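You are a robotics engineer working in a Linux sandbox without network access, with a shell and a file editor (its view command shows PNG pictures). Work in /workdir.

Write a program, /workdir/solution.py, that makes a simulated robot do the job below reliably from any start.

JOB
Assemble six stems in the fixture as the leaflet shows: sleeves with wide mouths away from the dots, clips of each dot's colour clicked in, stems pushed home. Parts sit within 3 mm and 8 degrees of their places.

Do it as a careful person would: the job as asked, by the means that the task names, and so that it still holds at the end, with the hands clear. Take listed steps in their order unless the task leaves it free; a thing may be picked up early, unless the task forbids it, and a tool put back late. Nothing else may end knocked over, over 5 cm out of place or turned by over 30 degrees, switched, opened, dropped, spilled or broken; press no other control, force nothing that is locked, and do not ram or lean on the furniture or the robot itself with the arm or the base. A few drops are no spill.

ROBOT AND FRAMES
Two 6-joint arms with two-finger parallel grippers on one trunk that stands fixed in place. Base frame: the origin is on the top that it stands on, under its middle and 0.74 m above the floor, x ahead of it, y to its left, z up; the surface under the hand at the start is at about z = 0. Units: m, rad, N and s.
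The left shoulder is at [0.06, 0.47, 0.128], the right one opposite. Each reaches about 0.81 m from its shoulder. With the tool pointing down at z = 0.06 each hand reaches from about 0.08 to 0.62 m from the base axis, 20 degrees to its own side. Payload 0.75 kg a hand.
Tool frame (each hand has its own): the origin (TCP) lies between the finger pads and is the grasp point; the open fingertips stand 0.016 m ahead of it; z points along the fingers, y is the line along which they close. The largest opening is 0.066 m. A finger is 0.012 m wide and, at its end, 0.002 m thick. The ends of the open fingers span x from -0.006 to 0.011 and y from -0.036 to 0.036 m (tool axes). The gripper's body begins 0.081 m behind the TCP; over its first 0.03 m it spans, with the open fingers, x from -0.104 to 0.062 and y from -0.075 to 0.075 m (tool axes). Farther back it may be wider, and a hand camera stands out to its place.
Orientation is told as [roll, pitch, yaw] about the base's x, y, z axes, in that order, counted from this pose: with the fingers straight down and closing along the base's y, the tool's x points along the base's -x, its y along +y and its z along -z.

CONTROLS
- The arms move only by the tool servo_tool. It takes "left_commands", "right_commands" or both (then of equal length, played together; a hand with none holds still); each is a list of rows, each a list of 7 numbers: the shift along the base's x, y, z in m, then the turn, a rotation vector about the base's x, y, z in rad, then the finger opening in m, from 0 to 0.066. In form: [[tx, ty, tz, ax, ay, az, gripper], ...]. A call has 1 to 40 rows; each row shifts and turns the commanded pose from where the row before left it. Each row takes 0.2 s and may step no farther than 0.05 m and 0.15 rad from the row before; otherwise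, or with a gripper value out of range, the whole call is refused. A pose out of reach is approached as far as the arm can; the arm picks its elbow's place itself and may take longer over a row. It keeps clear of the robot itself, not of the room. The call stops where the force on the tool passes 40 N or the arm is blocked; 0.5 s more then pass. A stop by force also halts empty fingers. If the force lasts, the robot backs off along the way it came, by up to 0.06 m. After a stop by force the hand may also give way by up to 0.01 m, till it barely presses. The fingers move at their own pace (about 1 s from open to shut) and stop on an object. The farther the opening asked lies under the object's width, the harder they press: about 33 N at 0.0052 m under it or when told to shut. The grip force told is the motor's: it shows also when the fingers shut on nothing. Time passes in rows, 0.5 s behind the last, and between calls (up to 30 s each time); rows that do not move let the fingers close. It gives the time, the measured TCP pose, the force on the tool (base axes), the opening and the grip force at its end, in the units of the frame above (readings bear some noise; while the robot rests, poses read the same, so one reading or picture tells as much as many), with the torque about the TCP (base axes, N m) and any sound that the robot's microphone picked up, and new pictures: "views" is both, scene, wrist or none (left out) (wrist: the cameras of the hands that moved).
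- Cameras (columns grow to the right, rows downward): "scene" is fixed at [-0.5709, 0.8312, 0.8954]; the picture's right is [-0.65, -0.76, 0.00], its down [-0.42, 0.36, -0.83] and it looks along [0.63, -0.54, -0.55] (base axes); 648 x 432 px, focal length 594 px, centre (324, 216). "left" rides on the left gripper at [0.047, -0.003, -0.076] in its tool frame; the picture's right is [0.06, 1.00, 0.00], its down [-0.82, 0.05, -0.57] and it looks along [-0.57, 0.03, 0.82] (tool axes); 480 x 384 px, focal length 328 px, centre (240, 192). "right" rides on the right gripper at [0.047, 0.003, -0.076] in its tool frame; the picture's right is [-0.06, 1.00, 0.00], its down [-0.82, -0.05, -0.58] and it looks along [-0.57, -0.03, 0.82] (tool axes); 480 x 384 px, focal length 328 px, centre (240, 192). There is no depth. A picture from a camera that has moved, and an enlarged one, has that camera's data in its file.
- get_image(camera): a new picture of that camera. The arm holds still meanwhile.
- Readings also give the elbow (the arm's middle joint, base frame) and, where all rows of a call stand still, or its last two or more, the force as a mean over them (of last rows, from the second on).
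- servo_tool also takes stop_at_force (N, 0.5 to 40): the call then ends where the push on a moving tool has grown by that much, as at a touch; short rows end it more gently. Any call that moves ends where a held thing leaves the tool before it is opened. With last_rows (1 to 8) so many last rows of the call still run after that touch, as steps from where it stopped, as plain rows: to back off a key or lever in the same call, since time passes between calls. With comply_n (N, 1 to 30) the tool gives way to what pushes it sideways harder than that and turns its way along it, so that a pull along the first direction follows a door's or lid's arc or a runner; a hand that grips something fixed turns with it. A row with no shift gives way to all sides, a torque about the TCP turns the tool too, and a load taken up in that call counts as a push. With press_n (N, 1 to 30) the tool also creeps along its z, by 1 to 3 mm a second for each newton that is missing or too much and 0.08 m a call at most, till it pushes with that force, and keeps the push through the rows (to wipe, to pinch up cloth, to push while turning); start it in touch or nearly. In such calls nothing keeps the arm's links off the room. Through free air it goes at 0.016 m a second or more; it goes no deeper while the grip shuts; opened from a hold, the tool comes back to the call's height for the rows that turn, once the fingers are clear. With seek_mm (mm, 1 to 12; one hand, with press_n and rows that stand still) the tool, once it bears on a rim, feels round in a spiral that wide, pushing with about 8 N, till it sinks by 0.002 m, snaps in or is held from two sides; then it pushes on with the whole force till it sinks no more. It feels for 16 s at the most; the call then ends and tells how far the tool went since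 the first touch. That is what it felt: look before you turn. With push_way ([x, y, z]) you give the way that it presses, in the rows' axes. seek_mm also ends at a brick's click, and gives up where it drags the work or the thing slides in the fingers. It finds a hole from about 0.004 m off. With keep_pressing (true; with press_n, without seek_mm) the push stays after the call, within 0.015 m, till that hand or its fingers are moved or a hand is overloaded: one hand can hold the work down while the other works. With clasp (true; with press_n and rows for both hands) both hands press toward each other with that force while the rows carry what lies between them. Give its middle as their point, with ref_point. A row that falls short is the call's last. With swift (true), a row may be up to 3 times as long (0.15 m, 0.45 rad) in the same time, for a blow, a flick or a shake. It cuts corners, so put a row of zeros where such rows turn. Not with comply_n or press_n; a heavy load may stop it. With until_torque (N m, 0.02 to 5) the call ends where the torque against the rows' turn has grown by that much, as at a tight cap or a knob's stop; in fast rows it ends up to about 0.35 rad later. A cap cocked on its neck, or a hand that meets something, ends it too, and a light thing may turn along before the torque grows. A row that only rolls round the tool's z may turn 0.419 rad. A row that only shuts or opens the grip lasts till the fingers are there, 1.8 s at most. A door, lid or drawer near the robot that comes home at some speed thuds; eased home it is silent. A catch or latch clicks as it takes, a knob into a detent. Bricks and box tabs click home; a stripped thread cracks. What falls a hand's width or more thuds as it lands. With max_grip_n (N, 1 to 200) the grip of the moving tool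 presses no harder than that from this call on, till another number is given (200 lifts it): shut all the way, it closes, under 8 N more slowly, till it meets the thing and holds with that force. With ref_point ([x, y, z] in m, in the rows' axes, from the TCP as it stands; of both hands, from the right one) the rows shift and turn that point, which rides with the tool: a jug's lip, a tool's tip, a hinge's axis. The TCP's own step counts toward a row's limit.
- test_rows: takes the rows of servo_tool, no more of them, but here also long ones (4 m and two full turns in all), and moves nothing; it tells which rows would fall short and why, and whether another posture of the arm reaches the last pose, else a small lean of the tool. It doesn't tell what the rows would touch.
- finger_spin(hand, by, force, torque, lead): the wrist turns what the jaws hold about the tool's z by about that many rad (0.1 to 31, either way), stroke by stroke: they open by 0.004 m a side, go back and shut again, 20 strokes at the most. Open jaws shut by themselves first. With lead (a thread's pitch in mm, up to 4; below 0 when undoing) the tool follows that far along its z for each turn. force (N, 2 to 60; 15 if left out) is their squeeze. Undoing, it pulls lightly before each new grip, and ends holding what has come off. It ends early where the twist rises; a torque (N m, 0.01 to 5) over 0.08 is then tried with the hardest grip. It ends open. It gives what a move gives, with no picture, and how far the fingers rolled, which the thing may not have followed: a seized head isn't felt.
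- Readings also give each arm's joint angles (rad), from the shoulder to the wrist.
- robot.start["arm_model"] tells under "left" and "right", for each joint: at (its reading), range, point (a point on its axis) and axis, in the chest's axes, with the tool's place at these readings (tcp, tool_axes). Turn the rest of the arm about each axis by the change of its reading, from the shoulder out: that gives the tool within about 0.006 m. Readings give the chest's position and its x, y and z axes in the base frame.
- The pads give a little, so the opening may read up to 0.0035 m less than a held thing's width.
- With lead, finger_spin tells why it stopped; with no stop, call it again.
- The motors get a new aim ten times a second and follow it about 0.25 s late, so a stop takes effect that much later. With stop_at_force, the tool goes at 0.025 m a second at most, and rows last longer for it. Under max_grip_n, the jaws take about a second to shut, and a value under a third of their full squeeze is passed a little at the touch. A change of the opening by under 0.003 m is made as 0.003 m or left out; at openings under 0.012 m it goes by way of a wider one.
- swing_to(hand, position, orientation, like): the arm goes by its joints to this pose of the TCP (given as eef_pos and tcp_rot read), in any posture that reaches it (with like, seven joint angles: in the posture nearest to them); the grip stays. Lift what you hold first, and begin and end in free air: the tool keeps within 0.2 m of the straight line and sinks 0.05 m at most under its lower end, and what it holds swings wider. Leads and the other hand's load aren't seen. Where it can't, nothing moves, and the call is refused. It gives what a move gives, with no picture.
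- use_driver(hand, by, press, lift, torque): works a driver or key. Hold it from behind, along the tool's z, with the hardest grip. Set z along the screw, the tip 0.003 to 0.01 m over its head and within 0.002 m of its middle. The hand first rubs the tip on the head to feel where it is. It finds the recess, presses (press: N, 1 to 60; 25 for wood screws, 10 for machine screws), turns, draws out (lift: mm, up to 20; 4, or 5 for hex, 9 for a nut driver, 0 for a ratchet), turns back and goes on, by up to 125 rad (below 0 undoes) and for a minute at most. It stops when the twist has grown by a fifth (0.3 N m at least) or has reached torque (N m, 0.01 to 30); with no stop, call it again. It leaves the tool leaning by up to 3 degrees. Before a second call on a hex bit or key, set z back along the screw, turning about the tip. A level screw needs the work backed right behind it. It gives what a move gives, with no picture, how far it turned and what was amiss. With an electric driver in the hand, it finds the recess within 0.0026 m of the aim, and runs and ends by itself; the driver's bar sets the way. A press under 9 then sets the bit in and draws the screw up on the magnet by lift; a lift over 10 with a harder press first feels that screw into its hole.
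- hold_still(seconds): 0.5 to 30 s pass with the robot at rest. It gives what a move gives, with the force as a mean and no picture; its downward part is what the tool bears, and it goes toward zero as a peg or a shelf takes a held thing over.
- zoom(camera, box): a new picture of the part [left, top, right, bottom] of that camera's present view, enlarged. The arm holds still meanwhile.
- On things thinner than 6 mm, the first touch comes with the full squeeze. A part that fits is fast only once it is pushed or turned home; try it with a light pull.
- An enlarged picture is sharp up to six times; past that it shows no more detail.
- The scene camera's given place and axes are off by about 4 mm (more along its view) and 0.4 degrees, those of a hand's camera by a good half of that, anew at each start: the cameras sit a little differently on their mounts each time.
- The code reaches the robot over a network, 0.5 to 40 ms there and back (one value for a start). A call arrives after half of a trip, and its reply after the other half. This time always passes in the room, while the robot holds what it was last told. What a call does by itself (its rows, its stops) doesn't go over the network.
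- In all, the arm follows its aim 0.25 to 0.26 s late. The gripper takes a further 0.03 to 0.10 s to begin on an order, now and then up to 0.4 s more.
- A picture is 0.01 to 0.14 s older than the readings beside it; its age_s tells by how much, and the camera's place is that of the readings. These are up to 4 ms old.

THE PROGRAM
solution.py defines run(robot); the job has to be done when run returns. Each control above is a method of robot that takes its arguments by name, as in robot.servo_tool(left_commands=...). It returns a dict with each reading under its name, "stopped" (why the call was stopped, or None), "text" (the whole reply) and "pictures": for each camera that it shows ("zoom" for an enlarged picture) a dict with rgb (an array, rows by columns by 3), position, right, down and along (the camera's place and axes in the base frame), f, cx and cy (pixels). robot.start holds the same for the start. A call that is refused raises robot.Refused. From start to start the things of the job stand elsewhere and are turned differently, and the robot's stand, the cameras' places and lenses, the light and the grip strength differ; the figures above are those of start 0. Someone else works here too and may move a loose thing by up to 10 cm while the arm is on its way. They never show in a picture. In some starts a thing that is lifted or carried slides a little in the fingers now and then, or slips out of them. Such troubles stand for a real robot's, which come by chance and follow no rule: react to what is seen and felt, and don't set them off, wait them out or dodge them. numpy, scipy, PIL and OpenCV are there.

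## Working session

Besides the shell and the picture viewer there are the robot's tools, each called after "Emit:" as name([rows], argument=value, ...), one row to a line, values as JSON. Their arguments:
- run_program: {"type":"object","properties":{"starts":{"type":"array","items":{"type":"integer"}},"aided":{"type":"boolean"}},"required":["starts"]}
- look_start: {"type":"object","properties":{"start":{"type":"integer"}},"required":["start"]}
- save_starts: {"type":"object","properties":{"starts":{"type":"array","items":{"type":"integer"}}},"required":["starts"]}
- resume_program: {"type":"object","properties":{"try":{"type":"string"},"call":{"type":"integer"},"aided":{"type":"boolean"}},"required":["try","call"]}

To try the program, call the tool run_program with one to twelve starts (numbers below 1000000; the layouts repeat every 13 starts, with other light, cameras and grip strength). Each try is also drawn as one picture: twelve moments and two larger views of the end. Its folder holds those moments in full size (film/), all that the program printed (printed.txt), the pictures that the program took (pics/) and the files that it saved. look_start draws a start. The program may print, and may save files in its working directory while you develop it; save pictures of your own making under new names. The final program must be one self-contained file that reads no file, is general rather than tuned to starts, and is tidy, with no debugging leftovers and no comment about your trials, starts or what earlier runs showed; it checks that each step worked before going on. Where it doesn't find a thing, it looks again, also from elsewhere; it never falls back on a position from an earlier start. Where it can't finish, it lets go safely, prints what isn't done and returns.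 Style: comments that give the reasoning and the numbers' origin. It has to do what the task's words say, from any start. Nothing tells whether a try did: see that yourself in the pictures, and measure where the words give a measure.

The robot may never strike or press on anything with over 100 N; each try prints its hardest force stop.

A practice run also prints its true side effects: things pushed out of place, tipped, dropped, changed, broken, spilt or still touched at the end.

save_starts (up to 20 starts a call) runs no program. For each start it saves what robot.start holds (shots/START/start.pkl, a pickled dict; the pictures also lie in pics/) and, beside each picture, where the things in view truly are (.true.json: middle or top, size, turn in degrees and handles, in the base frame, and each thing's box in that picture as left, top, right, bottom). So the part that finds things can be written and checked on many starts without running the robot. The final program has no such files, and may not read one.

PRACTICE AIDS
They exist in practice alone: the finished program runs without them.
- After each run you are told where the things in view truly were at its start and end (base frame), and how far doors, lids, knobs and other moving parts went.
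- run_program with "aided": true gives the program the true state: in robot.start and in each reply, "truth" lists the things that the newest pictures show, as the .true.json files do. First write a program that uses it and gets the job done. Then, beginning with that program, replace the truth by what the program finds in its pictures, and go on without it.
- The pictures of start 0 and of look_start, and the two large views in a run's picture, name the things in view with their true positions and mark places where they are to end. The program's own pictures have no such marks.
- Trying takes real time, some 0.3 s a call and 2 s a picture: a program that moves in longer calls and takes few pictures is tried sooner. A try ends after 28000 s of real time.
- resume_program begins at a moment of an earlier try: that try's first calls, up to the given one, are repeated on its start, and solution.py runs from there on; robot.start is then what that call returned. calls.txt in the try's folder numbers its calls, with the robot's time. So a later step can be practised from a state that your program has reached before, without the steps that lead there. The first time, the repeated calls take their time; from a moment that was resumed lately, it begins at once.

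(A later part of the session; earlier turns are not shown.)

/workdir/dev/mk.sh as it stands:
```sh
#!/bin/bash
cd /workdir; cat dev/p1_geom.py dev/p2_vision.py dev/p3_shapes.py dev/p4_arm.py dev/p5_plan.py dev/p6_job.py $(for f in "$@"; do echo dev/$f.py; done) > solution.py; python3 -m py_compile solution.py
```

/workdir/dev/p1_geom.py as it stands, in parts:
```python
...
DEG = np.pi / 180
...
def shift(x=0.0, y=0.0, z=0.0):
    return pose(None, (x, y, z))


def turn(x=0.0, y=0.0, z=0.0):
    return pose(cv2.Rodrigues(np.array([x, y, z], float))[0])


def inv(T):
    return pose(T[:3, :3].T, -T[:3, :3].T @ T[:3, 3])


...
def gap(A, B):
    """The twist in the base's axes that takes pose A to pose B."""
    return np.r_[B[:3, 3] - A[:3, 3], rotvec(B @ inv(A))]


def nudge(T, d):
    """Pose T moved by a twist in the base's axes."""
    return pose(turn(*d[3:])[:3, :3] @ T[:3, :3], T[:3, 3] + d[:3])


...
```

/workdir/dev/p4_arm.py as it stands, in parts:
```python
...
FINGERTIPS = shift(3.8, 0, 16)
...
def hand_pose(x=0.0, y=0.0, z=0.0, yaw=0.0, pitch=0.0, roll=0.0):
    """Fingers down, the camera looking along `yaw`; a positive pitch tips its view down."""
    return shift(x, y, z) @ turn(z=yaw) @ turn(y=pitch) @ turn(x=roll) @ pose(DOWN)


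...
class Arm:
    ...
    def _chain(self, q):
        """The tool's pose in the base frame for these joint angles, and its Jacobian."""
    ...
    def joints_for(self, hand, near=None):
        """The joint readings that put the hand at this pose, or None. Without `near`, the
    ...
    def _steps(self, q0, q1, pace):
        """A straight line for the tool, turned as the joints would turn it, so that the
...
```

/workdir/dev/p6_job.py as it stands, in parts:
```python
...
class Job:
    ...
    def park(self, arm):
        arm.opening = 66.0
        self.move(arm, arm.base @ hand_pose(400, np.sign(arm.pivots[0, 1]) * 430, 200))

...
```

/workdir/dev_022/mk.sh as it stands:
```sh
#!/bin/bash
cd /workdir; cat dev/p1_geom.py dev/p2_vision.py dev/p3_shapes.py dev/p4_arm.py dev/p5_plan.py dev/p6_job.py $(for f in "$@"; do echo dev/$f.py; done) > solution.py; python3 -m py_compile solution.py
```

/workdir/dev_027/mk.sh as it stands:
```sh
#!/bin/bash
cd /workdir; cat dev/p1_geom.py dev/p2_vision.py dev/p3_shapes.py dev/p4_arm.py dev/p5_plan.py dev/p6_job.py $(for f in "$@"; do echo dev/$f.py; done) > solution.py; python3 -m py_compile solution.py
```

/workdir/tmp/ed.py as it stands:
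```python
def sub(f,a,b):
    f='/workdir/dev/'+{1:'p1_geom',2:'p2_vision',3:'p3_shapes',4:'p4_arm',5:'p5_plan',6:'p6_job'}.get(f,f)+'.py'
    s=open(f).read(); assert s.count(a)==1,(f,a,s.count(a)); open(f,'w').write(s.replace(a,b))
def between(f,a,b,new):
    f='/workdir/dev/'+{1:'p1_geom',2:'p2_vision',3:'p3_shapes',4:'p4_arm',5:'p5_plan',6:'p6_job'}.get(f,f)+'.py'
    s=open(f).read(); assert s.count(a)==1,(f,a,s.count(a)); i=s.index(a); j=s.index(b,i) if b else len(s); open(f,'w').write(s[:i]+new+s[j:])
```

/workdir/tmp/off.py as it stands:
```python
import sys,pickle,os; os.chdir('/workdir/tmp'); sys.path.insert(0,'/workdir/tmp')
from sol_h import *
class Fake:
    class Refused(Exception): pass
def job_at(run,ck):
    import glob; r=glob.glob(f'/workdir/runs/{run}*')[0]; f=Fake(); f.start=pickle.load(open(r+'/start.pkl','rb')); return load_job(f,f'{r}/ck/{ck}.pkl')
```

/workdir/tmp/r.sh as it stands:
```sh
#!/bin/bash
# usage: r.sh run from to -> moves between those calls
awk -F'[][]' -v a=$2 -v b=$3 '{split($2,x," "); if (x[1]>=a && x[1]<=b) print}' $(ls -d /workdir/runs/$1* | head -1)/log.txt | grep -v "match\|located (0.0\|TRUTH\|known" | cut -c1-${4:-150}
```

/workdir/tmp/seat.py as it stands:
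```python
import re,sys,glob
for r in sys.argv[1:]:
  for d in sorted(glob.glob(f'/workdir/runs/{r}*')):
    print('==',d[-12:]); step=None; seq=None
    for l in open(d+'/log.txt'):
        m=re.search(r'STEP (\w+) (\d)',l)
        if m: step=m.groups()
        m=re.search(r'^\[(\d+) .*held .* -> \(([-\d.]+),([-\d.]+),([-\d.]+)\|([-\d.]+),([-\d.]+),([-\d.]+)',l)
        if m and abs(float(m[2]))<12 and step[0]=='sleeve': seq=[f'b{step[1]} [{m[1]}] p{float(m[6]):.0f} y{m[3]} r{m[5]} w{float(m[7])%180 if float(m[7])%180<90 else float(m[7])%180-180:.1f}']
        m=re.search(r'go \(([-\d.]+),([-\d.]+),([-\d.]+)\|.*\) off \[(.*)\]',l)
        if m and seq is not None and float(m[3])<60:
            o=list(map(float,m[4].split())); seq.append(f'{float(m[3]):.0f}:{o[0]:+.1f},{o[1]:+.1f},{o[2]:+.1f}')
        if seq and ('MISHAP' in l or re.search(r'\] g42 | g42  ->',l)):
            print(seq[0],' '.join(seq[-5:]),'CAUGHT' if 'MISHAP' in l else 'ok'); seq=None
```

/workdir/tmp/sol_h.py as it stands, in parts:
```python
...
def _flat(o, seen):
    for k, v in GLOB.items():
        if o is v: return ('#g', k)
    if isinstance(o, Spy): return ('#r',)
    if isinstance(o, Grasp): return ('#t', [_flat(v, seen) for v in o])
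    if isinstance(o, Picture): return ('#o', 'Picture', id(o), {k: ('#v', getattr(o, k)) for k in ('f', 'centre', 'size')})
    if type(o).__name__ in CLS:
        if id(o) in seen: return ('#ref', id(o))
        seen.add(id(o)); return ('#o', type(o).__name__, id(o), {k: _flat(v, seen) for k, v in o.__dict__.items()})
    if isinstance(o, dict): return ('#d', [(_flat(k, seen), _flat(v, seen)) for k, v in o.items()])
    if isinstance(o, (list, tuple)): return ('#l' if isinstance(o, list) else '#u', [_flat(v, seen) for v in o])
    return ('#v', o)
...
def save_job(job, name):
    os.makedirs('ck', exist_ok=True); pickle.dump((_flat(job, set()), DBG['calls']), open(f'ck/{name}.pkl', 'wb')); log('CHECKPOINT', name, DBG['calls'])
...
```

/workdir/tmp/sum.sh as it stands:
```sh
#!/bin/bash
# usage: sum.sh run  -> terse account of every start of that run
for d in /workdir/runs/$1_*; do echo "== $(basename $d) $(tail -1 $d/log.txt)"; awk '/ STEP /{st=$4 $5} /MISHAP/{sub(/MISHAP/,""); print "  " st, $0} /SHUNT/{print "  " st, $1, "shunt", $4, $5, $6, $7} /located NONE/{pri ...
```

Emit:
run_program(starts=[3,2,5,6], aided=true)

```text
start 3: the program crashed; ended at 176 s after 66 calls; force stops 0; side effects: none; picture: runs/036_start3/film.png
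truly, at the start (base frame, m): large grey sleeve middle [0.507, -0.415, 0.013], turned -106.0 degrees; thick orange stem middle [0.267, 0.216, 0.006], turned -79.0 degrees; large grey sleeve middle [0.286, -0.46, 0.013], turned 99.0 degrees; thick orange stem middle [0.106, 0.294, 0.006], turned -112.0 degrees; large grey sleeve middle [0.368, -0.251, 0.013], turned -110.0 degrees; thick orange stem middle [0.325, 0.276, 0.006], turned -88.0 degrees; large grey sleeve middle [0.409, -0.4, 0.013], turned -53.0 degrees; thick orange stem middle [0.38, 0.224, 0.006], turned -85.0 degrees; large grey sleeve middle [0.638, -0.296, 0.013], turned -16.0 degrees; thick orange stem middle [0.447, 0.332, 0.006], turned -94.0 degrees; large grey sleeve middle [0.444, -0.264, 0.013], turned -91.0 degrees; thick orange stem middle [0.64, 0.338, 0.006], turned -54.0 degrees; clip board middle [0.147, -0.288, 0.008], turned -70.0 degrees
truly, at the end (base frame, m): large grey sleeve middle [0.507, -0.415, 0.013], turned -106.0 degrees; thick orange stem middle [0.267, 0.216, 0.006], turned -79.0 degrees; large grey sleeve middle [0.286, -0.46, 0.013], turned 99.0 degrees; thick orange stem middle [0.106, 0.294, 0.006], turned -112.0 degrees; large grey sleeve middle [0.368, -0.251, 0.013], turned -110.0 degrees; thick orange stem middle [0.325, 0.276, 0.006], turned -88.0 degrees; large grey sleeve middle [0.409, -0.4, 0.013], turned -53.0 degrees; thick orange stem middle [0.38, 0.224, 0.006], turned -85.0 degrees; large grey sleeve middle [0.638, -0.296, 0.013], turned -16.0 degrees; thick orange stem middle [0.447, 0.332, 0.006], turned -94.0 degrees; large grey sleeve middle [0.444, -0.264, 0.013], turned -91.0 degrees; thick orange stem middle [0.64, 0.338, 0.006], turned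 -54.0 degrees; red clip middle [0.115, -0.199, 0.02], turned -70.0 degrees; clip board middle [0.147, -0.288, 0.008], turned -70.0 degrees; leaflet middle [0.634, 0.002, 0.133], turned -90.0 degrees
Traceback (most recent call last):
  File "solution.py", line 1975, in run
    try: main(Spy(robot))
         ~~~~^^^^^^^^^^^^
  File "solution.py", line 1837, in run
    Job(robot).run()
    ~~~~~~~~~~~~~~^^
  File "solution.py", line 1942, in g
    r = f(*a, **k)
  File "solution.py", line 1828, in run
    self.attempt(goal, bay)
    ~~~~~~~~~~~~^^^^^^^^^^^
  File "solution.py", line 1941, in g
    if before: before(*a, **k)
               ~~~~~~^^^^^^^^^
  File "solution.py", line 1958, in _att
    save_job(j, f'{step}{bay.number}'); log('STEP', step, bay.number, f'real {time.time()-T0:.0f}s')
    ~~~~~~~~^^^^^^^^^^^^^^^^^^^^^^^^^^
  File "solution.py", line 1931, in save_job
    os.makedirs('ck', exist_ok=True); pickle.dump((_flat(job, set()), DBG['calls']), open(f'ck/{name}.pkl', 'wb')); log('CHECKPOINT', name, DBG['calls'])
                                      ~~~~~~~~~~~^^^^^^^^^^^^^^^^^^^^^^^^^^^^^^^^^^^^^^^^^^^^^^^^^^^^^^^^^^^^^^^^^
_pickle.PicklingError: Can't pickle <class '<run_path>.Mishap'>: import of module '<run_path>' failed

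start 2: the program crashed; ended at 181 s after 67 calls; force stops 0; side effects: none; picture: runs/036_start2/film.png
truly, at the start (base frame, m): large grey sleeve middle [0.073, -0.16, 0.013], turned 55.0 degrees; thick orange stem middle [0.043, 0.183, 0.006], turned -173.0 degrees; large grey sleeve middle [0.438, -0.38, 0.013], turned 99.0 degrees; thick orange stem middle [0.231, 0.299, 0.006], turned -88.0 degrees; large grey sleeve middle [0.361, -0.236, 0.013], turned 166.0 degrees; thick orange stem middle [0.272, 0.311, 0.006], turned -92.0 degrees; large grey sleeve middle [0.269, -0.23, 0.013], turned -86.0 degrees; thick orange stem middle [0.335, 0.272, 0.006], turned -91.0 degrees; large grey sleeve middle [0.3, -0.131, 0.013], turned 11.0 degrees; thick orange stem middle [0.174, 0.379, 0.006], turned -92.0 degrees; large grey sleeve middle [0.307, -0.378, 0.013], turned 96.0 degrees; thick orange stem middle [0.519, 0.357, 0.006], turned 52.0 degrees; clip board middle [0.207, -0.294, 0.008], turned -91.0 degrees; cordless inspection lamp middle [0.051, 0.739, 0.238], turned -145.0 degrees
truly, at the end (base frame, m): large grey sleeve middle [0.073, -0.16, 0.013], turned 55.0 degrees; thick orange stem middle [0.043, 0.183, 0.006], turned -173.0 degrees; large grey sleeve middle [0.438, -0.38, 0.013], turned 99.0 degrees; thick orange stem middle [0.231, 0.299, 0.006], turned -88.0 degrees; large grey sleeve middle [0.361, -0.236, 0.013], turned 166.0 degrees; thick orange stem middle [0.272, 0.311, 0.006], turned -92.0 degrees; large grey sleeve middle [0.269, -0.23, 0.013], turned -86.0 degrees; thick orange stem middle [0.335, 0.272, 0.006], turned -91.0 degrees; large grey sleeve middle [0.3, -0.131, 0.013], turned 11.0 degrees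; thick orange stem middle [0.174, 0.379, 0.006], turned -92.0 degrees; large grey sleeve middle [0.307, -0.378, 0.013], turned 96.0 degrees; thick orange stem middle [0.519, 0.357, 0.006], turned 52.0 degrees; red clip middle [0.208, -0.199, 0.02], turned -91.0 degrees; blue clip middle [0.207, -0.275, 0.02], turned -91.0 degrees; red clip middle [0.207, -0.237, 0.02], turned -91.0 degrees; clip board middle [0.207, -0.294, 0.008], turned -91.0 degrees
Traceback (most recent call last):
  File "solution.py", line 1975, in run
    try: main(Spy(robot))
         ~~~~^^^^^^^^^^^^
  File "solution.py", line 1837, in run
    Job(robot).run()
    ~~~~~~~~~~~~~~^^
  File "solution.py", line 1942, in g
    r = f(*a, **k)
  File "solution.py", line 1828, in run
    self.attempt(goal, bay)
    ~~~~~~~~~~~~^^^^^^^^^^^
  File "solution.py", line 1941, in g
    if before: before(*a, **k)
               ~~~~~~^^^^^^^^^
  File "solution.py", line 1958, in _att
    save_job(j, f'{step}{bay.number}'); log('STEP', step, bay.number, f'real {time.time()-T0:.0f}s')
    ~~~~~~~~^^^^^^^^^^^^^^^^^^^^^^^^^^
  File "solution.py", line 1931, in save_job
    os.makedirs('ck', exist_ok=True); pickle.dump((_flat(job, set()), DBG['calls']), open(f'ck/{name}.pkl', 'wb')); log('CHECKPOINT', name, DBG['calls'])
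                                      ~~~~~~~~~~~^^^^^^^^^^^^^^^^^^^^^^^^^^^^^^^^^^^^^^^^^^^^^^^^^^^^^^^^^^^^^^^^^
_pickle.PicklingError: Can't pickle <class '<run_path>.Mishap'>: import of module '<run_path>' failed

start 5: the program crashed; ended at 167 s after 66 calls; force stops 0; side effects: none; picture: runs/036_start5/film.png
truly, at the start (base frame, m): large grey sleeve middle [0.366, -0.23, 0.013], turned -104.0 degrees; thick orange stem middle [0.153, 0.221, 0.006], turned -61.0 degrees; large grey sleeve middle [0.311, -0.489, 0.013], turned 24.0 degrees; thick orange stem middle [0.271, 0.249, 0.006], turned -100.0 degrees; large grey sleeve middle [0.263, -0.361, 0.013], turned 73.0 degrees; thick orange stem middle [0.551, 0.349, 0.006], turned 43.0 degrees; large grey sleeve middle [0.333, -0.357, 0.013], turned -93.0 degrees; thick orange stem middle [0.335, 0.223, 0.006], turned -96.0 degrees; large grey sleeve middle [0.458, -0.407, 0.013], turned 95.0 degrees; thick orange stem middle [0.391, 0.304, 0.006], turned -87.0 degrees; large grey sleeve middle [0.497, -0.279, 0.013], turned 176.0 degrees; thick orange stem middle [0.43, 0.306, 0.006], turned -90.0 degrees; red clip middle [0.187, -0.164, 0.02], turned -100.0 degrees; blue clip middle [0.173, -0.239, 0.02], turned -100.0 degrees; green clip middle [0.16, -0.314, 0.02], turned -100.0 degrees; blue clip middle [0.167, -0.276, 0.02], turned -100.0 degrees
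truly, at the end (base frame, m): large grey sleeve middle [0.366, -0.23, 0.013], turned -104.0 degrees; thick orange stem middle [0.153, 0.221, 0.006], turned -61.0 degrees; large grey sleeve middle [0.311, -0.489, 0.013], turned 24.0 degrees; thick orange stem middle [0.271, 0.249, 0.006], turned -100.0 degrees; large grey sleeve middle [0.263, -0.361, 0.013], turned 73.0 degrees; thick orange stem middle [0.551, 0.349, 0.006], turned 43.0 degrees; large grey sleeve middle [0.333, -0.357, 0.013], turned -93.0 degrees; thick orange stem middle [0.335, 0.223, 0.006], turned -96.0 degrees; large grey sleeve middle [0.458, -0.407, 0.013], turned 95.0 degrees; thick orange stem middle [0.391, 0.304, 0.006], turned -87.0 degrees; large grey sleeve middle [0.497, -0.279, 0.013], turned 176.0 degrees; thick orange stem middle [0.43, 0.306, 0.006], turned -90.0 degrees; red clip middle [0.187, -0.164, 0.02], turned -100.0 degrees; blue clip middle [0.173, -0.239, 0.02], turned -100.0 degrees; green clip middle [0.16, -0.314, 0.02], turned -100.0 degrees; blue clip middle [0.167, -0.276, 0.02], turned -100.0 degrees
Traceback (most recent call last):
  File "solution.py", line 1975, in run
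    try: main(Spy(robot))
         ~~~~^^^^^^^^^^^^
  File "solution.py", line 1837, in run
    Job(robot).run()
    ~~~~~~~~~~~~~~^^
  File "solution.py", line 1942, in g
    r = f(*a, **k)
  File "solution.py", line 1828, in run
    self.attempt(goal, bay)
    ~~~~~~~~~~~~^^^^^^^^^^^
  File "solution.py", line 1941, in g
    if before: before(*a, **k)
               ~~~~~~^^^^^^^^^
  File "solution.py", line 1958, in _att
    save_job(j, f'{step}{bay.number}'); log('STEP', step, bay.number, f'real {time.time()-T0:.0f}s')
    ~~~~~~~~^^^^^^^^^^^^^^^^^^^^^^^^^^
  File "solution.py", line 1931, in save_job
    os.makedirs('ck', exist_ok=True); pickle.dump((_flat(job, set()), DBG['calls']), open(f'ck/{name}.pkl', 'wb')); log('CHECKPOINT', name, DBG['calls'])
                                      ~~~~~~~~~~~^^^^^^^^^^^^^^^^^^^^^^^^^^^^^^^^^^^^^^^^^^^^^^^^^^^^^^^^^^^^^^^^^
_pickle.PicklingError: Can't pickle <class '<run_path>.Mishap'>: import of module '<run_path>' failed

start 6: the program crashed; ended at 175 s after 70 calls; force stops 0; side effects: none; picture: runs/036_start6/film.png
truly, at the start (base frame, m): large grey sleeve middle [0.097, -0.259, 0.013], turned -104.0 degrees; thick orange stem middle [0.121, 0.318, 0.006], turned -147.0 degrees; large grey sleeve middle [0.241, -0.484, 0.013], turned 41.0 degrees; thick orange stem middle [0.143, 0.177, 0.006], turned 8.0 degrees; large grey sleeve middle [0.084, -0.012, 0.013], turned -95.0 degrees; thick orange stem middle [0.29, 0.297, 0.006], turned -91.0 degrees; large grey sleeve middle [0.327, -0.377, 0.013], turned 5.0 degrees; thick orange stem middle [0.34, 0.246, 0.006], turned -83.0 degrees; large grey sleeve middle [0.6, -0.349, 0.013], turned 52.0 degrees; thick orange stem middle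 [0.385, 0.297, 0.006], turned -89.0 degrees; large grey sleeve middle [0.419, -0.268, 0.013], turned 85.0 degrees; thick orange stem middle [0.453, 0.243, 0.006], turned -90.0 degrees; clip board middle [0.215, -0.249, 0.008], turned -88.0 degrees; cordless inspection lamp middle [0.051, 0.739, 0.238], turned -145.0 degrees
truly, at the end (base frame, m): large grey sleeve middle [0.097, -0.259, 0.013], turned -104.0 degrees; thick orange stem middle [0.121, 0.318, 0.006], turned -147.0 degrees; large grey sleeve middle [0.241, -0.484, 0.013], turned 41.0 degrees; thick orange stem middle [0.143, 0.177, 0.006], turned 8.0 degrees; large grey sleeve middle [0.084, -0.012, 0.013], turned -95.0 degrees; thick orange stem middle [0.29, 0.297, 0.006], turned -91.0 degrees; large grey sleeve middle [0.327, -0.377, 0.013], turned 5.0 degrees; thick orange stem middle [0.34, 0.246, 0.006], turned -83.0 degrees; large grey sleeve middle [0.6, -0.349, 0.013], turned 52.0 degrees; thick orange stem middle [0.385, 0.297, 0.006], turned -89.0 degrees; large grey sleeve middle [0.419, -0.268, 0.013], turned 85.0 degrees; thick orange stem middle [0.453, 0.243, 0.006], turned -90.0 degrees; red clip middle [0.212, -0.154, 0.02], turned -88.0 degrees; clip board middle [0.215, -0.249, 0.008], turned -88.0 degrees; leaflet middle [0.587, 0.012, 0.133], turned -92.0 degrees
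Traceback (most recent call last):
  File "solution.py", line 1975, in run
    try: main(Spy(robot))
         ~~~~^^^^^^^^^^^^
  File "solution.py", line 1837, in run
    Job(robot).run()
    ~~~~~~~~~~~~~~^^
  File "solution.py", line 1942, in g
    r = f(*a, **k)
  File "solution.py", line 1828, in run
    self.attempt(goal, bay)
    ~~~~~~~~~~~~^^^^^^^^^^^
  File "solution.py", line 1941, in g
    if before: before(*a, **k)
               ~~~~~~^^^^^^^^^
  File "solution.py", line 1958, in _att
    save_job(j, f'{step}{bay.number}'); log('STEP', step, bay.number, f'real {time.time()-T0:.0f}s')
    ~~~~~~~~^^^^^^^^^^^^^^^^^^^^^^^^^^
  File "solution.py", line 1931, in save_job
    os.makedirs('ck', exist_ok=True); pickle.dump((_flat(job, set()), DBG['calls']), open(f'ck/{name}.pkl', 'wb')); log('CHECKPOINT', name, DBG['calls'])
                                      ~~~~~~~~~~~^^^^^^^^^^^^^^^^^^^^^^^^^^^^^^^^^^^^^^^^^^^^^^^^^^^^^^^^^^^^^^^^^
_pickle.PicklingError: Can't pickle <class '<run_path>.Mishap'>: import of module '<run_path>' failed
```

```bash
cd /workdir; python3 - <<'E'
import sys; sys.path.insert(0,'/workdir/tmp')
from ed import *
sub('hooks',"{k: _flat(v, seen) for k, v in o.__dict__.items()})","{k: _flat(v, seen) for k, v in o.__dict__.items() if k != 'failures'})")
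E
dev/mk.sh hooks; cp solution.py tmp/sol_h.py; cd tmp; python3 -c "
from off import *
j=job_at('035_start3','clip1'); save_job(j,'t'); print('ok', j.arms[0].bad_poses, j.failures)"; ls /workdir/runs/035_start1; du -sh /workdir/runs; df -h /workdir | tail -1
```

```text
ok [] (<class 'sol_h.Mishap'>, <class 'off.Fake.Refused'>, <class 'numpy.linalg.LinAlgError'>)
calls.txt
ck
film
film.png
log.txt
o
pics
printed.txt
raw.pkl
scene1057.jpg
scene181.jpg
scene241.jpg
scene254.jpg
scene376.jpg
scene389.jpg
scene421.jpg
scene433.jpg
scene462.jpg
scene474.jpg
scene498.jpg
scene813.jpg
scene855.jpg
scene869.jpg
solution.py
start.pkl
2.8G	/workdir/runs
/dev/vda        252G  4.2G   77G   6% /
```

Emit:
run_program(starts=[3,2,5], aided=true)

```text
start 3: the program ran to its end; ended at 1127 s after 865 calls; force stops 0; side effects: none; picture: runs/037_start3/film.png
truly, at the start (base frame, m): large grey sleeve middle [0.507, -0.415, 0.013], turned -106.0 degrees; thick orange stem middle [0.267, 0.216, 0.006], turned -79.0 degrees; large grey sleeve middle [0.286, -0.46, 0.013], turned 99.0 degrees; thick orange stem middle [0.106, 0.294, 0.006], turned -112.0 degrees; large grey sleeve middle [0.368, -0.251, 0.013], turned -110.0 degrees; thick orange stem middle [0.325, 0.276, 0.006], turned -88.0 degrees; large grey sleeve middle [0.409, -0.4, 0.013], turned -53.0 degrees; thick orange stem middle [0.38, 0.224, 0.006], turned -85.0 degrees; large grey sleeve middle [0.638, -0.296, 0.013], turned -16.0 degrees; thick orange stem middle [0.447, 0.332, 0.006], turned -94.0 degrees; large grey sleeve middle [0.444, -0.264, 0.013], turned -91.0 degrees; thick orange stem middle [0.64, 0.338, 0.006], turned -54.0 degrees; clip board middle [0.147, -0.288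, 0.008], turned -70.0 degrees
truly, at the end (base frame, m): large grey sleeve middle [0.341, 0.002, 0.043], turned -90.0 degrees; thick orange stem middle [0.246, -0.031, 0.04], turned -90.0 degrees; large grey sleeve middle [0.245, 0.001, 0.043], turned -90.0 degrees; thick orange stem middle [0.485, -0.031, 0.04], turned -90.0 degrees; large grey sleeve middle [0.437, 0.001, 0.043], turned -90.0 degrees; thick orange stem middle [0.439, -0.031, 0.04], turned -90.0 degrees; large grey sleeve middle [0.389, 0.001, 0.043], turned -90.0 degrees; thick orange stem middle [0.34, -0.031, 0.04], turned -90.0 degrees; large grey sleeve middle [0.485, 0.001, 0.043], turned -90.0 degrees; thick orange stem middle [0.39, -0.031, 0.04], turned -90.0 degrees; large grey sleeve middle [0.293, 0.001, 0.043], turned -90.0 degrees; thick orange stem middle [0.295, -0.031, 0.04], turned -90.0 degrees; red clip middle [0.245, -0.002, 0.055], turned -90.0 degrees; blue clip middle [0.293, -0.002, 0.055], turned -90.0 degrees; green clip middle [0.437, -0.002, 0.055], turned -89.0 degrees; green clip middle [0.341, -0.001, 0.055], turned -91.0 degrees
Bay 5: the right arm did not get there.
All six stems are assembled.

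start 2: the program ran to its end; ended at 1128 s after 842 calls; force stops 0; side effects: none; picture: runs/037_start2/film.png
truly, at the start (base frame, m): large grey sleeve middle [0.073, -0.16, 0.013], turned 55.0 degrees; thick orange stem middle [0.043, 0.183, 0.006], turned -173.0 degrees; large grey sleeve middle [0.438, -0.38, 0.013], turned 99.0 degrees; thick orange stem middle [0.231, 0.299, 0.006], turned -88.0 degrees; large grey sleeve middle [0.361, -0.236, 0.013], turned 166.0 degrees; thick orange stem middle [0.272, 0.311, 0.006], turned -92.0 degrees; large grey sleeve middle [0.269, -0.23, 0.013], turned -86.0 degrees; thick orange stem middle [0.335, 0.272, 0.006], turned -91.0 degrees; large grey sleeve middle [0.3, -0.131, 0.013], turned 11.0 degrees; thick orange stem middle [0.174, 0.379, 0.006], turned -92.0 degrees; large grey sleeve middle [0.307, -0.378, 0.013], turned 96.0 degrees; thick orange stem middle [0.519, 0.357, 0.006], turned 52.0 degrees; clip board middle [0.207, -0.294, 0.008], turned -91.0 degrees; cordless inspection lamp middle [0.051, 0.739, 0.238], turned -145.0 degrees
truly, at the end (base frame, m): large grey sleeve middle [0.436, 0.001, 0.043], turned -90.0 degrees; thick orange stem middle [0.338, -0.031, 0.04], turned -90.0 degrees; large grey sleeve middle [0.339, 0.001, 0.043], turned -90.0 degrees; thick orange stem middle [0.195, -0.031, 0.04], turned -90.0 degrees; large grey sleeve middle [0.243, 0.001, 0.043], turned -90.0 degrees; thick orange stem middle [0.244, -0.031, 0.04], turned -90.0 degrees; large grey sleeve middle [0.387, 0.001, 0.043], turned -90.0 degrees; thick orange stem middle [0.387, -0.031, 0.04], turned -90.0 degrees; large grey sleeve middle [0.195, 0.001, 0.043], turned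 -90.0 degrees; thick orange stem middle [0.437, -0.031, 0.04], turned -90.0 degrees; large grey sleeve middle [0.292, 0.001, 0.043], turned -90.0 degrees; thick orange stem middle [0.292, -0.031, 0.04], turned -90.0 degrees; green clip middle [0.387, -0.002, 0.055], turned -91.0 degrees; red clip middle [0.436, -0.002, 0.055], turned -90.0 degrees; clip board middle [0.206, -0.294, 0.008], turned -91.0 degrees; cordless inspection lamp middle [0.051, 0.739, 0.238], turned -145.0 degrees
truly, parts that move: cordless inspection lamp switch slides from 0 (shut) to 2 (open) mm: -0 at the start, -0 to -0 on the way, -0 at the end
Bay 5: the right arm did not get there.
Bay 5: the right arm did not get there.
Bay 5: the right arm did not get there.
Bay 5: the right arm did not get there.
Bay 5: the right arm did not get there.
Bay 5: the right arm did not get there.
All six stems are assembled.

start 5: the program ran to its end; ended at 1062 s after 824 calls; force stops 0; side effects: none; picture: runs/037_start5/film.png
truly, at the start (base frame, m): large grey sleeve middle [0.366, -0.23, 0.013], turned -104.0 degrees; thick orange stem middle [0.153, 0.221, 0.006], turned -61.0 degrees; large grey sleeve middle [0.311, -0.489, 0.013], turned 24.0 degrees; thick orange stem middle [0.271, 0.249, 0.006], turned -100.0 degrees; large grey sleeve middle [0.263, -0.361, 0.013], turned 73.0 degrees; thick orange stem middle [0.551, 0.349, 0.006], turned 43.0 degrees; large grey sleeve middle [0.333, -0.357, 0.013], turned -93.0 degrees; thick orange stem middle [0.335, 0.223, 0.006], turned -96.0 degrees; large grey sleeve middle [0.458, -0.407, 0.013], turned 95.0 degrees; thick orange stem middle [0.391, 0.304, 0.006], turned -87.0 degrees; large grey sleeve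 middle [0.497, -0.279, 0.013], turned 176.0 degrees; thick orange stem middle [0.43, 0.306, 0.006], turned -90.0 degrees; red clip middle [0.187, -0.164, 0.02], turned -100.0 degrees; blue clip middle [0.173, -0.239, 0.02], turned -100.0 degrees; green clip middle [0.16, -0.314, 0.02], turned -100.0 degrees; blue clip middle [0.167, -0.276, 0.02], turned -100.0 degrees
truly, at the end (base frame, m): large grey sleeve middle [0.436, 0.001, 0.043], turned -90.0 degrees; thick orange stem middle [0.436, -0.031, 0.04], turned -91.0 degrees; large grey sleeve middle [0.243, 0.001, 0.043], turned -90.0 degrees; thick orange stem middle [0.244, -0.031, 0.04], turned -90.0 degrees; large grey sleeve middle [0.291, 0.001, 0.043], turned -90.0 degrees; thick orange stem middle [0.387, -0.031, 0.04], turned -90.0 degrees; large grey sleeve middle [0.388, 0.001, 0.043], turned -90.0 degrees; thick orange stem middle [0.195, -0.031, 0.04], turned -90.0 degrees; large grey sleeve middle [0.34, 0.001, 0.043], turned -90.0 degrees; thick orange stem middle [0.291, -0.031, 0.04], turned -90.0 degrees; large grey sleeve middle [0.195, 0.001, 0.043], turned -90.0 degrees; thick orange stem middle [0.34, -0.031, 0.04], turned -90.0 degrees; red clip middle [0.195, -0.002, 0.055], turned -93.0 degrees; blue clip middle [0.34, -0.002, 0.055], turned -89.0 degrees; green clip middle [0.388, -0.002, 0.055], turned -91.0 degrees; blue clip middle [0.243, -0.002, 0.055], turned -90.0 degrees
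Bay 5: the sleeve is caught on the posts.
Bay 5: the sleeve has turned in the fingers.
All six stems are assembled.
```

```bash
cd /workdir; tmp/sum.sh 037; python3 tmp/seat.py 037 | cut -c1-170; tmp/r.sh 037_start2 1 2000 250 | grep -B7 "did not get there" | head -60
```

```text
== 037_start2 [842 1128s] END real 789s
  sleeve2 [210 none 0.07
  sleeve5 [285 shunt ('sleeve', '(-240.8,-160.7,12.5|0.0,0.0,56.0)', 'right', 9.7,
  clip4 [433 659s]  the right arm did not get there
  clip4 [440 669s]  the right arm did not get there
  clip4 [447 679s]  the right arm did not get there
  clip4 [454 689s]  the right arm did not get there
  clip4 [461 699s]  the right arm did not get there
  clip4 [468 708s]  the right arm did not get there
  clip4 [470 shunt ('green clip', '(-109.6,-390.9,20.0|0.0,0.0,-92.2)', 'right',
  stem5 [768 shunt ('stem', '(-141.4,371.3,5.5|0.0,0.0,-92.2)', 'left', 3.7,
== 037_start3 [865 1127s] END real 784s
  sleeve0 [67 shunt ('sleeve', '(-81.2,-461.3,12.5|180.0,0.0,99.0)', 'right', 1.0,
  sleeve5 [283 shunt ('sleeve', '(269.0,-300.9,12.5|0.0,0.0,-15.7)', 'right', 4.6,
  clip2 [365 shunt ('green clip', '(-187.9,-381.5,20.0|0.0,0.0,-71.4)', 'right',
  clip3 [418 shunt ('blue clip', '(-213.5,-307.4,20.0|0.0,0.0,-70.4)', 'right',
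  clip4 [475 682s]  the right arm did not get there
  clip4 [477 shunt ('green clip', '(-199.5,-344.3,20.0|0.0,0.0,-70.1)', 'right',
  clip5 [526 shunt ('red clip', '(-238.7,-236.2,20.0|0.0,0.0,-70.8)', 'right',
  stem1 [595 none 0.41
  stem5 [787 shunt ('stem', '(-258.3,289.3,5.5|0.0,0.0,-112.0)', 'left', 10.0,
== 037_start5 [824 1062s] END real 747s
  sleeve4 [268 432s]  the sleeve is caught on the posts
  sleeve4 [272 435s]  the sleeve has turned in the fingers
  clip2 [366 shunt ('green clip', '(-158.4,-351.5,20.0|0.0,0.0,-101.4)', 'right',
  clip4 [453 shunt ('green clip', '(-151.7,-314.1,20.0|0.0,0.0,-101.7)', 'right',
  stem5 [745 shunt ('stem', '(-160.7,218.0,5.5|0.0,0.0,-61.2)', 'left', 1.4,
== s/037_start2
b0 [81] p-1 y0.0 r0.3 w-0.3 b0 [81] p-1 y0.0 r0.3 w-0.3 55:+1.6,+3.5,-0.4 48:-1.3,-2.9,-1.7 42:+0.0,-2.5,+1.1 ok
b1 [195] p-1 y0.1 r0.5 w-0.1 b1 [195] p-1 y0.1 r0.5 w-0.1 53:+1.9,+0.9,+0.9 46:-0.3,+0.1,-0.0 40:-0.0,-2.4,+0.1 ok
b2 [225] p-1 y0.0 r0.6 w0.0 b2 [225] p-1 y0.0 r0.6 w0.0 54:+1.0,+0.3,+0.3 46:+1.1,-1.2,-1.1 40:+0.5,-2.3,+0.2 ok
b3 [248] p-9 y-0.0 r0.6 w-0.2 b3 [248] p-9 y-0.0 r0.6 w-0.2 54:+0.3,+2.9,+2.4 47:+0.5,-2.7,-0.7 41:+0.9,-2.7,-0.8 ok
b4 [273] p-16 y0.1 r0.2 w0.3 b4 [273] p-16 y0.1 r0.2 w0.3 57:+2.1,-0.2,+0.3 50:+1.3,+1.3,+0.4 44:-0.2,-1.8,+2.5 ok
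b5 [316] p-23 y0.0 r0.6 w0.0 b5 [316] p-23 y0.0 r0.6 w0.0 55:+0.5,-1.2,-0.0 48:-0.1,-0.1,-0.1 42:-0.1,-2.1,+0.5 ok
== s/037_start3
b0 [83] p0 y0.0 r1.2 w0.0 b0 [83] p0 y0.0 r1.2 w0.0 54:-0.4,-0.1,-0.0 47:-0.3,-0.2,+0.2 41:+0.4,-1.3,+2.0 ok
b1 [194] p-1 y0.1 r0.4 w-0.1 b1 [194] p-1 y0.1 r0.4 w-0.1 54:+1.8,+1.4,-0.0 47:-0.9,+0.4,-0.0 41:-0.3,-2.3,-0.1 ok
b2 [219] p-8 y0.0 r1.5 w-0.2 b2 [219] p-8 y0.0 r1.5 w-0.2 56:+0.4,+1.9,+0.2 49:-0.1,+3.3,+3.4 43:-0.8,-2.1,+0.9 ok
b3 [243] p-19 y0.1 r-0.2 w1.1 b3 [243] p-19 y0.1 r-0.2 w1.1 57:+1.1,-1.0,+0.4 50:+2.2,-0.3,+0.0 44:+1.1,-2.0,+1.8 ok
b4 [271] p-23 y0.0 r0.9 w-0.5 b4 [271] p-23 y0.0 r0.9 w-0.5 57:+1.8,-1.7,-1.7 50:+0.5,+1.5,+3.8 44:+1.1,-1.4,+3.2 ok
b5 [321] p-30 y0.1 r0.6 w0.5 b5 [321] p-30 y0.1 r0.6 w0.5 56:+0.9,-1.3,-2.8 48:+0.6,+1.8,+4.2 42:+2.1,-1.0,+5.7 ok
== s/037_start5
b0 [80] p-24 y-0.0 r-0.0 w0.4 b0 [80] p-24 y-0.0 r-0.0 w0.4 57:+0.3,-1.4,-0.4 50:+0.3,+0.5,+0.1 44:+0.3,-2.2,+0.4 ok
b1 [187] p-1 y0.0 r-0.0 w0.3 b1 [187] p-1 y0.0 r-0.0 w0.3 53:-0.2,-1.0,-1.1 46:+0.8,+1.0,+1.7 40:+0.6,-2.6,-0.2 ok
b2 [212] p-8 y0.1 r0.3 w-0.1 b2 [212] p-8 y0.1 r0.3 w-0.1 55:+1.1,+0.3,+0.2 48:-0.2,-0.3,-0.6 42:+0.6,-2.5,+0.8 ok
b3 [235] p-8 y-0.0 r0.9 w-0.1 b3 [235] p-8 y-0.0 r0.9 w-0.1 54:+0.6,+0.8,+0.4 47:+0.0,-2.2,-2.4 41:+1.1,-1.7,+3.7 ok
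b4 [260] p-16 y0.1 r0.5 w-0.4 b4 [260] p-16 y0.1 r0.5 w-0.4 55:+1.8,+0.6,+0.3 48:-0.4,+0.2,+0.6 42:+1.1,-2.2,-0.0 CAUGHT
b4 [297] p-17 y0.0 r-0.1 w-0.2 b4 [297] p-17 y0.0 r-0.1 w-0.2 55:+1.5,-1.0,-0.3 48:-0.8,+0.5,+0.9 42:+0.4,-2.4,+0.2 ok
b5 [320] p-22 y0.1 r0.6 w-0.2 b5 [320] p-22 y0.1 r0.6 w-0.2 55:+1.8,-0.3,+0.4 48:-0.0,-0.3,-1.4 42:+0.5,-1.2,+4.2 ok
[429 656s]   r 31 [-64.4 -82.8 -11.9] g66  -> [ 207.6 -401.8  107.2] F [3.6, 2.2, 2.3] w66.1 
[429 656s]   go (-107.2,-398.4,90.0|0.0,8.0,-91.9) off [ 0.4 -0.8  1.7]
[430 656s]   located (-109.6,-390.9,20.0|0.2,-0.0,-92.6) score 0.72 hand (-106.8,-399.1,91.5|-1.7,7.7,-91.8)
[431 657s]   r 3 [ -3.4   5.7 -46.7] g66  -> [ 206.1 -399.2   74.9] F [1.7, -0.5, 2.4] w66.1 {'right hand out of reach, approached as far as the arm can': "row 3 (row 3: the arm would meet the robot's body; short by 0.014 m and 0.017 rad)"}
[431 657s]   go (-109.7,-394.4,48.4|-0.0,8.0,-92.6) off [ 1.7 -2.  10.7]
[432 657s]   located (-109.2,-390.6,20.0|0.1,-0.1,-92.9) score 0.70 hand (-108.2,-396.4,59.0|-1.5,7.7,-92.8)
[433 659s]   r 4 [ -1.6   4.  -24.3] g24  -> [ 205.6 -399.2   73.2] F [4.1, 0.4, 1.7] w23.5 {'right hand out of reach, approached as far as the arm can': "row 1 (row 1: the arm would meet the robot's body; short by 0.005 m and 0.0 rad)"}
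[433 659s] MISHAP the right arm did not get there
--
[436 666s]   r 24 [-7.5  6.5 -7.2] g66  -> [ 203.5 -395.7  107.2] F [2.3, 0.8, -0.4] w66.1 
[436 666s]   go (-109.6,-399.9,90.0|0.0,-8.0,87.1) off [-1.4  0.4  0.7]
[437 666s]   located (-109.5,-390.6,20.0|-0.1,0.0,-92.4) score 0.74 hand (-111.0,-399.5,90.6|1.2,-7.6,86.8)
[438 667s]   r 3 [  0.3   5.4 -45.8] g66  -> [ 203.3 -392.9   75.9] F [0.4, 0.1, 3.2] w66.1 {'right hand out of reach, approached as far as the arm can': "row 3 (row 3: the arm would meet the robot's body; short by 0.013 m and 0.0 rad)"}
[438 667s]   go (-109.6,-394.1,48.4|0.0,-8.0,87.6) off [-1.6 -2.5 10.8]
[439 667s]   located (-109.4,-390.9,20.0|-0.1,0.0,-92.5) score 0.72 hand (-111.3,-396.5,59.2|1.5,-7.4,87.2)
[440 669s]   r 4 [  1.3   3.7 -24.5] g24  -> [ 202.5 -393.1   74.4] F [2.2, -1.1, 0.8] w23.5 {'right hand out of reach, approached as far as the arm can': "row 1 (row 1: the arm would meet the robot's body; short by 0.006 m and 0.0 rad)"}
[440 669s] MISHAP the right arm did not get there
--
[443 676s]   r 24 [-4.6 -7.8 -8.6] g66  -> [ 205.6 -401.7  106.1] F [-0.3, 0.6, 1.6] w65.8 
[443 676s]   go (-109.9,-400.2,90.0|0.0,8.0,-92.5) off [1.1 1.  0.4]
[444 676s]   located (-109.3,-390.6,20.0|0.2,-0.0,-92.0) score 0.74 hand (-108.7,-399.2,90.3|-1.3,7.1,-92.2)
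[445 677s]   r 3 [ -2.2   5.6 -45.6] g66  -> [ 204.6 -398.9   77. ] F [2.2, -0.5, 1.7] w65.8 {'right hand out of reach, approached as far as the arm can': "row 3 (row 3: the arm would meet the robot's body; short by 0.015 m and 0.017 rad)"}
[445 677s]   go (-109.4,-394.1,48.4|0.0,8.0,-92.0) off [-0.3 -2.  12.8]
[446 677s]   located (-109.5,-390.5,20.0|0.2,-0.1,-91.9) score 0.74 hand (-109.7,-396.1,61.1|-1.6,7.5,-92.5)
[447 679s]   r 4 [ -0.3   3.7 -26.4] g24  -> [ 204.5 -398.7   75.9] F [0.6, 0.1, 2.0] w24.1 {'right hand out of reach, approached as far as the arm can': "row 1 (row 1: the arm would meet the robot's body; short by 0.007 m and 0.0 rad)"}
[447 679s] MISHAP the right arm did not get there
--
[450 686s]   r 24 [-6.1 -6.9 -6.3] g66  -> [ 204.6 -409.8  106.6] F [2.5, 1.0, 1.3] w65.8 
[450 686s]   go (-110.1,-409.4,90.0|-0.0,-16.0,88.1) off [-0.1 -1.1  0. ]
[451 686s]   located (-109.5,-390.1,20.0|-0.3,-0.0,-91.6) score 0.75 hand (-110.2,-410.5,90.2|1.4,-15.7,87.8)
[452 687s]   r 3 [ -1.   14.2 -45.4] g66  -> [ 203.3 -402.9   84.7] F [0.7, -2.1, 1.8] w65.8 {'right hand out of reach, approached as far as the arm can': "row 3 (row 3: the arm would meet the robot's body; short by 0.021 m and 0.017 rad)"}
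[452 687s]   go (-109.8,-397.0,48.2|0.0,-16.0,88.4) off [-1.8 -6.5 20. ]
[453 687s]   located (-109.3,-389.9,20.0|-0.2,-0.0,-92.8) score 0.77 hand (-111.6,-403.5,68.3|1.7,-15.7,88.1)
[454 689s]   r 5 [  1.5  10.1 -33.3] g24  -> [ 203.  -402.9   83.3] F [3.7, -0.3, 1.3] w24.1 {'right hand out of reach, approached as far as the arm can': "row 1 (row 1: the arm would meet the robot's body; short by 0.007 m and 0.0 rad)"}
[454 689s] MISHAP the right arm did not get there
--
[457 696s]   r 24 [-5.2 -5.8 -8.4] g66  -> [ 205.3 -416.   104.7] F [0.6, 1.0, 2.0] w66.1 
[457 696s]   go (-110.3,-408.8,90.0|0.0,16.0,-92.8) off [ 1.1 -1.6 -0.1]
[458 696s]   located (-109.4,-390.7,20.0|0.1,0.0,-92.0) score 0.73 hand (-109.1,-410.5,90.1|-1.0,15.5,-92.5)
[459 697s]   r 3 [ -1.2  13.6 -45.3] g66  -> [ 204.9 -409.4   84. ] F [0.7, 0.6, 2.8] w66.1 {'right hand out of reach, approached as far as the arm can': "row 3 (row 3: the arm would meet the robot's body; short by 0.023 m and 0.0 rad)"}
[459 697s]   go (-109.6,-397.5,48.2|0.0,16.0,-92.0) off [-0.1 -6.1 21.2]
[460 697s]   located (-109.3,-390.7,20.0|0.1,0.1,-91.8) score 0.76 hand (-109.8,-403.7,69.5|-2.1,15.9,-92.7)
[461 699s]   r 6 [ -0.2   9.6 -34.6] g24  -> [ 204.  -409.1   83.4] F [2.5, 0.6, 1.8] w24.1 {'right hand out of reach, approached as far as the arm can': "row 2 (row 2: the arm would meet the robot's body; short by 0.007 m and 0.0 rad)"}
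[461 699s] MISHAP the right arm did not get there
--
[464 706s]   r 24 [-0.2 20.2 -4. ] g66  -> [ 206.9 -399.7  104.6] F [-1.1, -1.7, -1.8] w66.1 
[464 706s]   go (-109.5,-400.1,90.0|0.0,-8.0,88.2) off [ 1.9 -3.4 -1.9]
[465 706s]   located (-109.6,-390.8,20.0|0.3,0.0,-92.9) score 0.69 hand (-107.7,-403.5,88.0|1.4,-7.5,87.3)
[466 708s]   r 3 [ -7.4   8.  -44. ] g66  -> [ 203.7 -394.1   77.2] F [1.2, -1.0, 2.9] w66.1 {'right hand out of reach, approached as far as the arm can': "row 3 (row 3: the arm would meet the robot's body; short by 0.011 m and 0.0 rad)"}
[466 708s]   go (-109.8,-394.2,48.4|0.0,-8.0,87.1) off [-0.7 -3.3 12.1]
[467 708s]   located (-109.5,-390.9,20.0|-0.1,0.0,-92.2) score 0.72 hand (-110.5,-397.5,60.5|0.3,-8.0,87.6)
[468 708s]   r 4 [  0.8   5.  -25.9] g24  -> [ 204.  -393.4   76.1] F [2.1, 0.3, 1.1] w24.1 {'right hand out of reach, approached as far as the arm can': "row 1 (row 1: the arm would meet the robot's body; short by 0.006 m and 0.0 rad)"}
[468 708s] MISHAP the right arm did not get there
```

```bash
cd /workdir; cat > dev/x13.py <<'E'
def main(robot):
    import re
    job = Job(robot); arm = job.arms[0]; job.park(arm)
    rng = np.random.default_rng(0); out = []
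    now = arm._chain(arm.q)[0]
    while len(out) < 260:
        sw, r, yaw, pitch, roll = rng.uniform(-20, 72), rng.uniform(110, 230), rng.uniform(-180, 180), rng.uniform(-45, 35), rng.choice([0, 0, -20, 20, 40, -40])
        H = lambda r, z: shift(*arm.pivots[0, :2]) @ turn(z=sw * DEG) @ hand_pose(r, 0, z, yaw * DEG, pitch * DEG, roll * DEG)
        a, b, c = H(330, 160), H(r, 160), H(r, 0)
        qa, qb = arm.joints_for(a), arm.joints_for(b)
        if qa is None or qb is None or abs(qb[5]) > 2.7 or qb[0] > 1.28: continue
        T = lambda h: h @ inv(FINGERTIPS)
        st = arm._steps(arm.q, qa, 1e4); k = len(st) // 4 + 1
        P = [now]
        for s in st: P.append(nudge(P[-1], s))
        P = P[::k] + [P[-1], T(b)]
        rows = [gap(u, v) for u, v in zip(P, P[1:])]; n0 = len(rows)
        rows += [np.r_[0, 0, -5, 0, 0, 0]] * 32
        try: t = robot.test_rows(right_commands=[[*map(float, s[:3] / 1000), *map(float, s[3:]), 0.03] for s in rows])['text']
        except robot.Refused as e: print(e); continue
        if len(out) < 4: print(t)
        out.append((b, n0, t))
    pickle.dump(out, open('probe.pkl', 'wb'))
E
dev/mk.sh hooks x13
```

```text
(no output)
```

Emit:
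run_program(starts=[2], aided=true)

```text
start 2: the program ran to its end; ended at 8 s after 261 calls; force stops 0; side effects: none; picture: runs/038_start2/film.png
truly, at the start (base frame, m): large grey sleeve middle [0.073, -0.16, 0.013], turned 55.0 degrees; thick orange stem middle [0.043, 0.183, 0.006], turned -173.0 degrees; large grey sleeve middle [0.438, -0.38, 0.013], turned 99.0 degrees; thick orange stem middle [0.231, 0.299, 0.006], turned -88.0 degrees; large grey sleeve middle [0.361, -0.236, 0.013], turned 166.0 degrees; thick orange stem middle [0.272, 0.311, 0.006], turned -92.0 degrees; large grey sleeve middle [0.269, -0.23, 0.013], turned -86.0 degrees; thick orange stem middle [0.335, 0.272, 0.006], turned -91.0 degrees; large grey sleeve middle [0.3, -0.131, 0.013], turned 11.0 degrees; thick orange stem middle [0.174, 0.379, 0.006], turned -92.0 degrees; large grey sleeve middle [0.307, -0.378, 0.013], turned 96.0 degrees; thick orange stem middle [0.519, 0.357, 0.006], turned 52.0 degrees; clip board middle [0.207, -0.294, 0.008], turned -91.0 degrees; cordless inspection lamp middle [0.051, 0.739, 0.238], turned -145.0 degrees
truly, at the end (base frame, m): large grey sleeve middle [0.073, -0.16, 0.013], turned 55.0 degrees; thick orange stem middle [0.043, 0.183, 0.006], turned -173.0 degrees; large grey sleeve middle [0.438, -0.38, 0.013], turned 99.0 degrees; thick orange stem middle [0.231, 0.299, 0.006], turned -88.0 degrees; large grey sleeve middle [0.361, -0.236, 0.013], turned 166.0 degrees; thick orange stem middle [0.272, 0.311, 0.006], turned -92.0 degrees; large grey sleeve middle [0.269, -0.23, 0.013], turned -86.0 degrees; thick orange stem middle [0.335, 0.272, 0.006], turned -91.0 degrees; large grey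 sleeve middle [0.3, -0.131, 0.013], turned 11.0 degrees; thick orange stem middle [0.174, 0.379, 0.006], turned -92.0 degrees; large grey sleeve middle [0.307, -0.378, 0.013], turned 96.0 degrees; thick orange stem middle [0.519, 0.357, 0.006], turned 52.0 degrees; clip board middle [0.207, -0.294, 0.008], turned -91.0 degrees; cordless inspection lamp middle [0.051, 0.739, 0.238], turned -145.0 degrees
every row is in reach
right hand would fall short: row 22, 23, 24, 25, 26, 27, 28, 29, 30, 31, 32, 33, 34, 35, 36, 37 (row 22: the arm would meet the robot's body; short by 0.007 m and 0.0 rad; no clear posture reaches the last pose from here)
every row is in reach
every row is in reach
```

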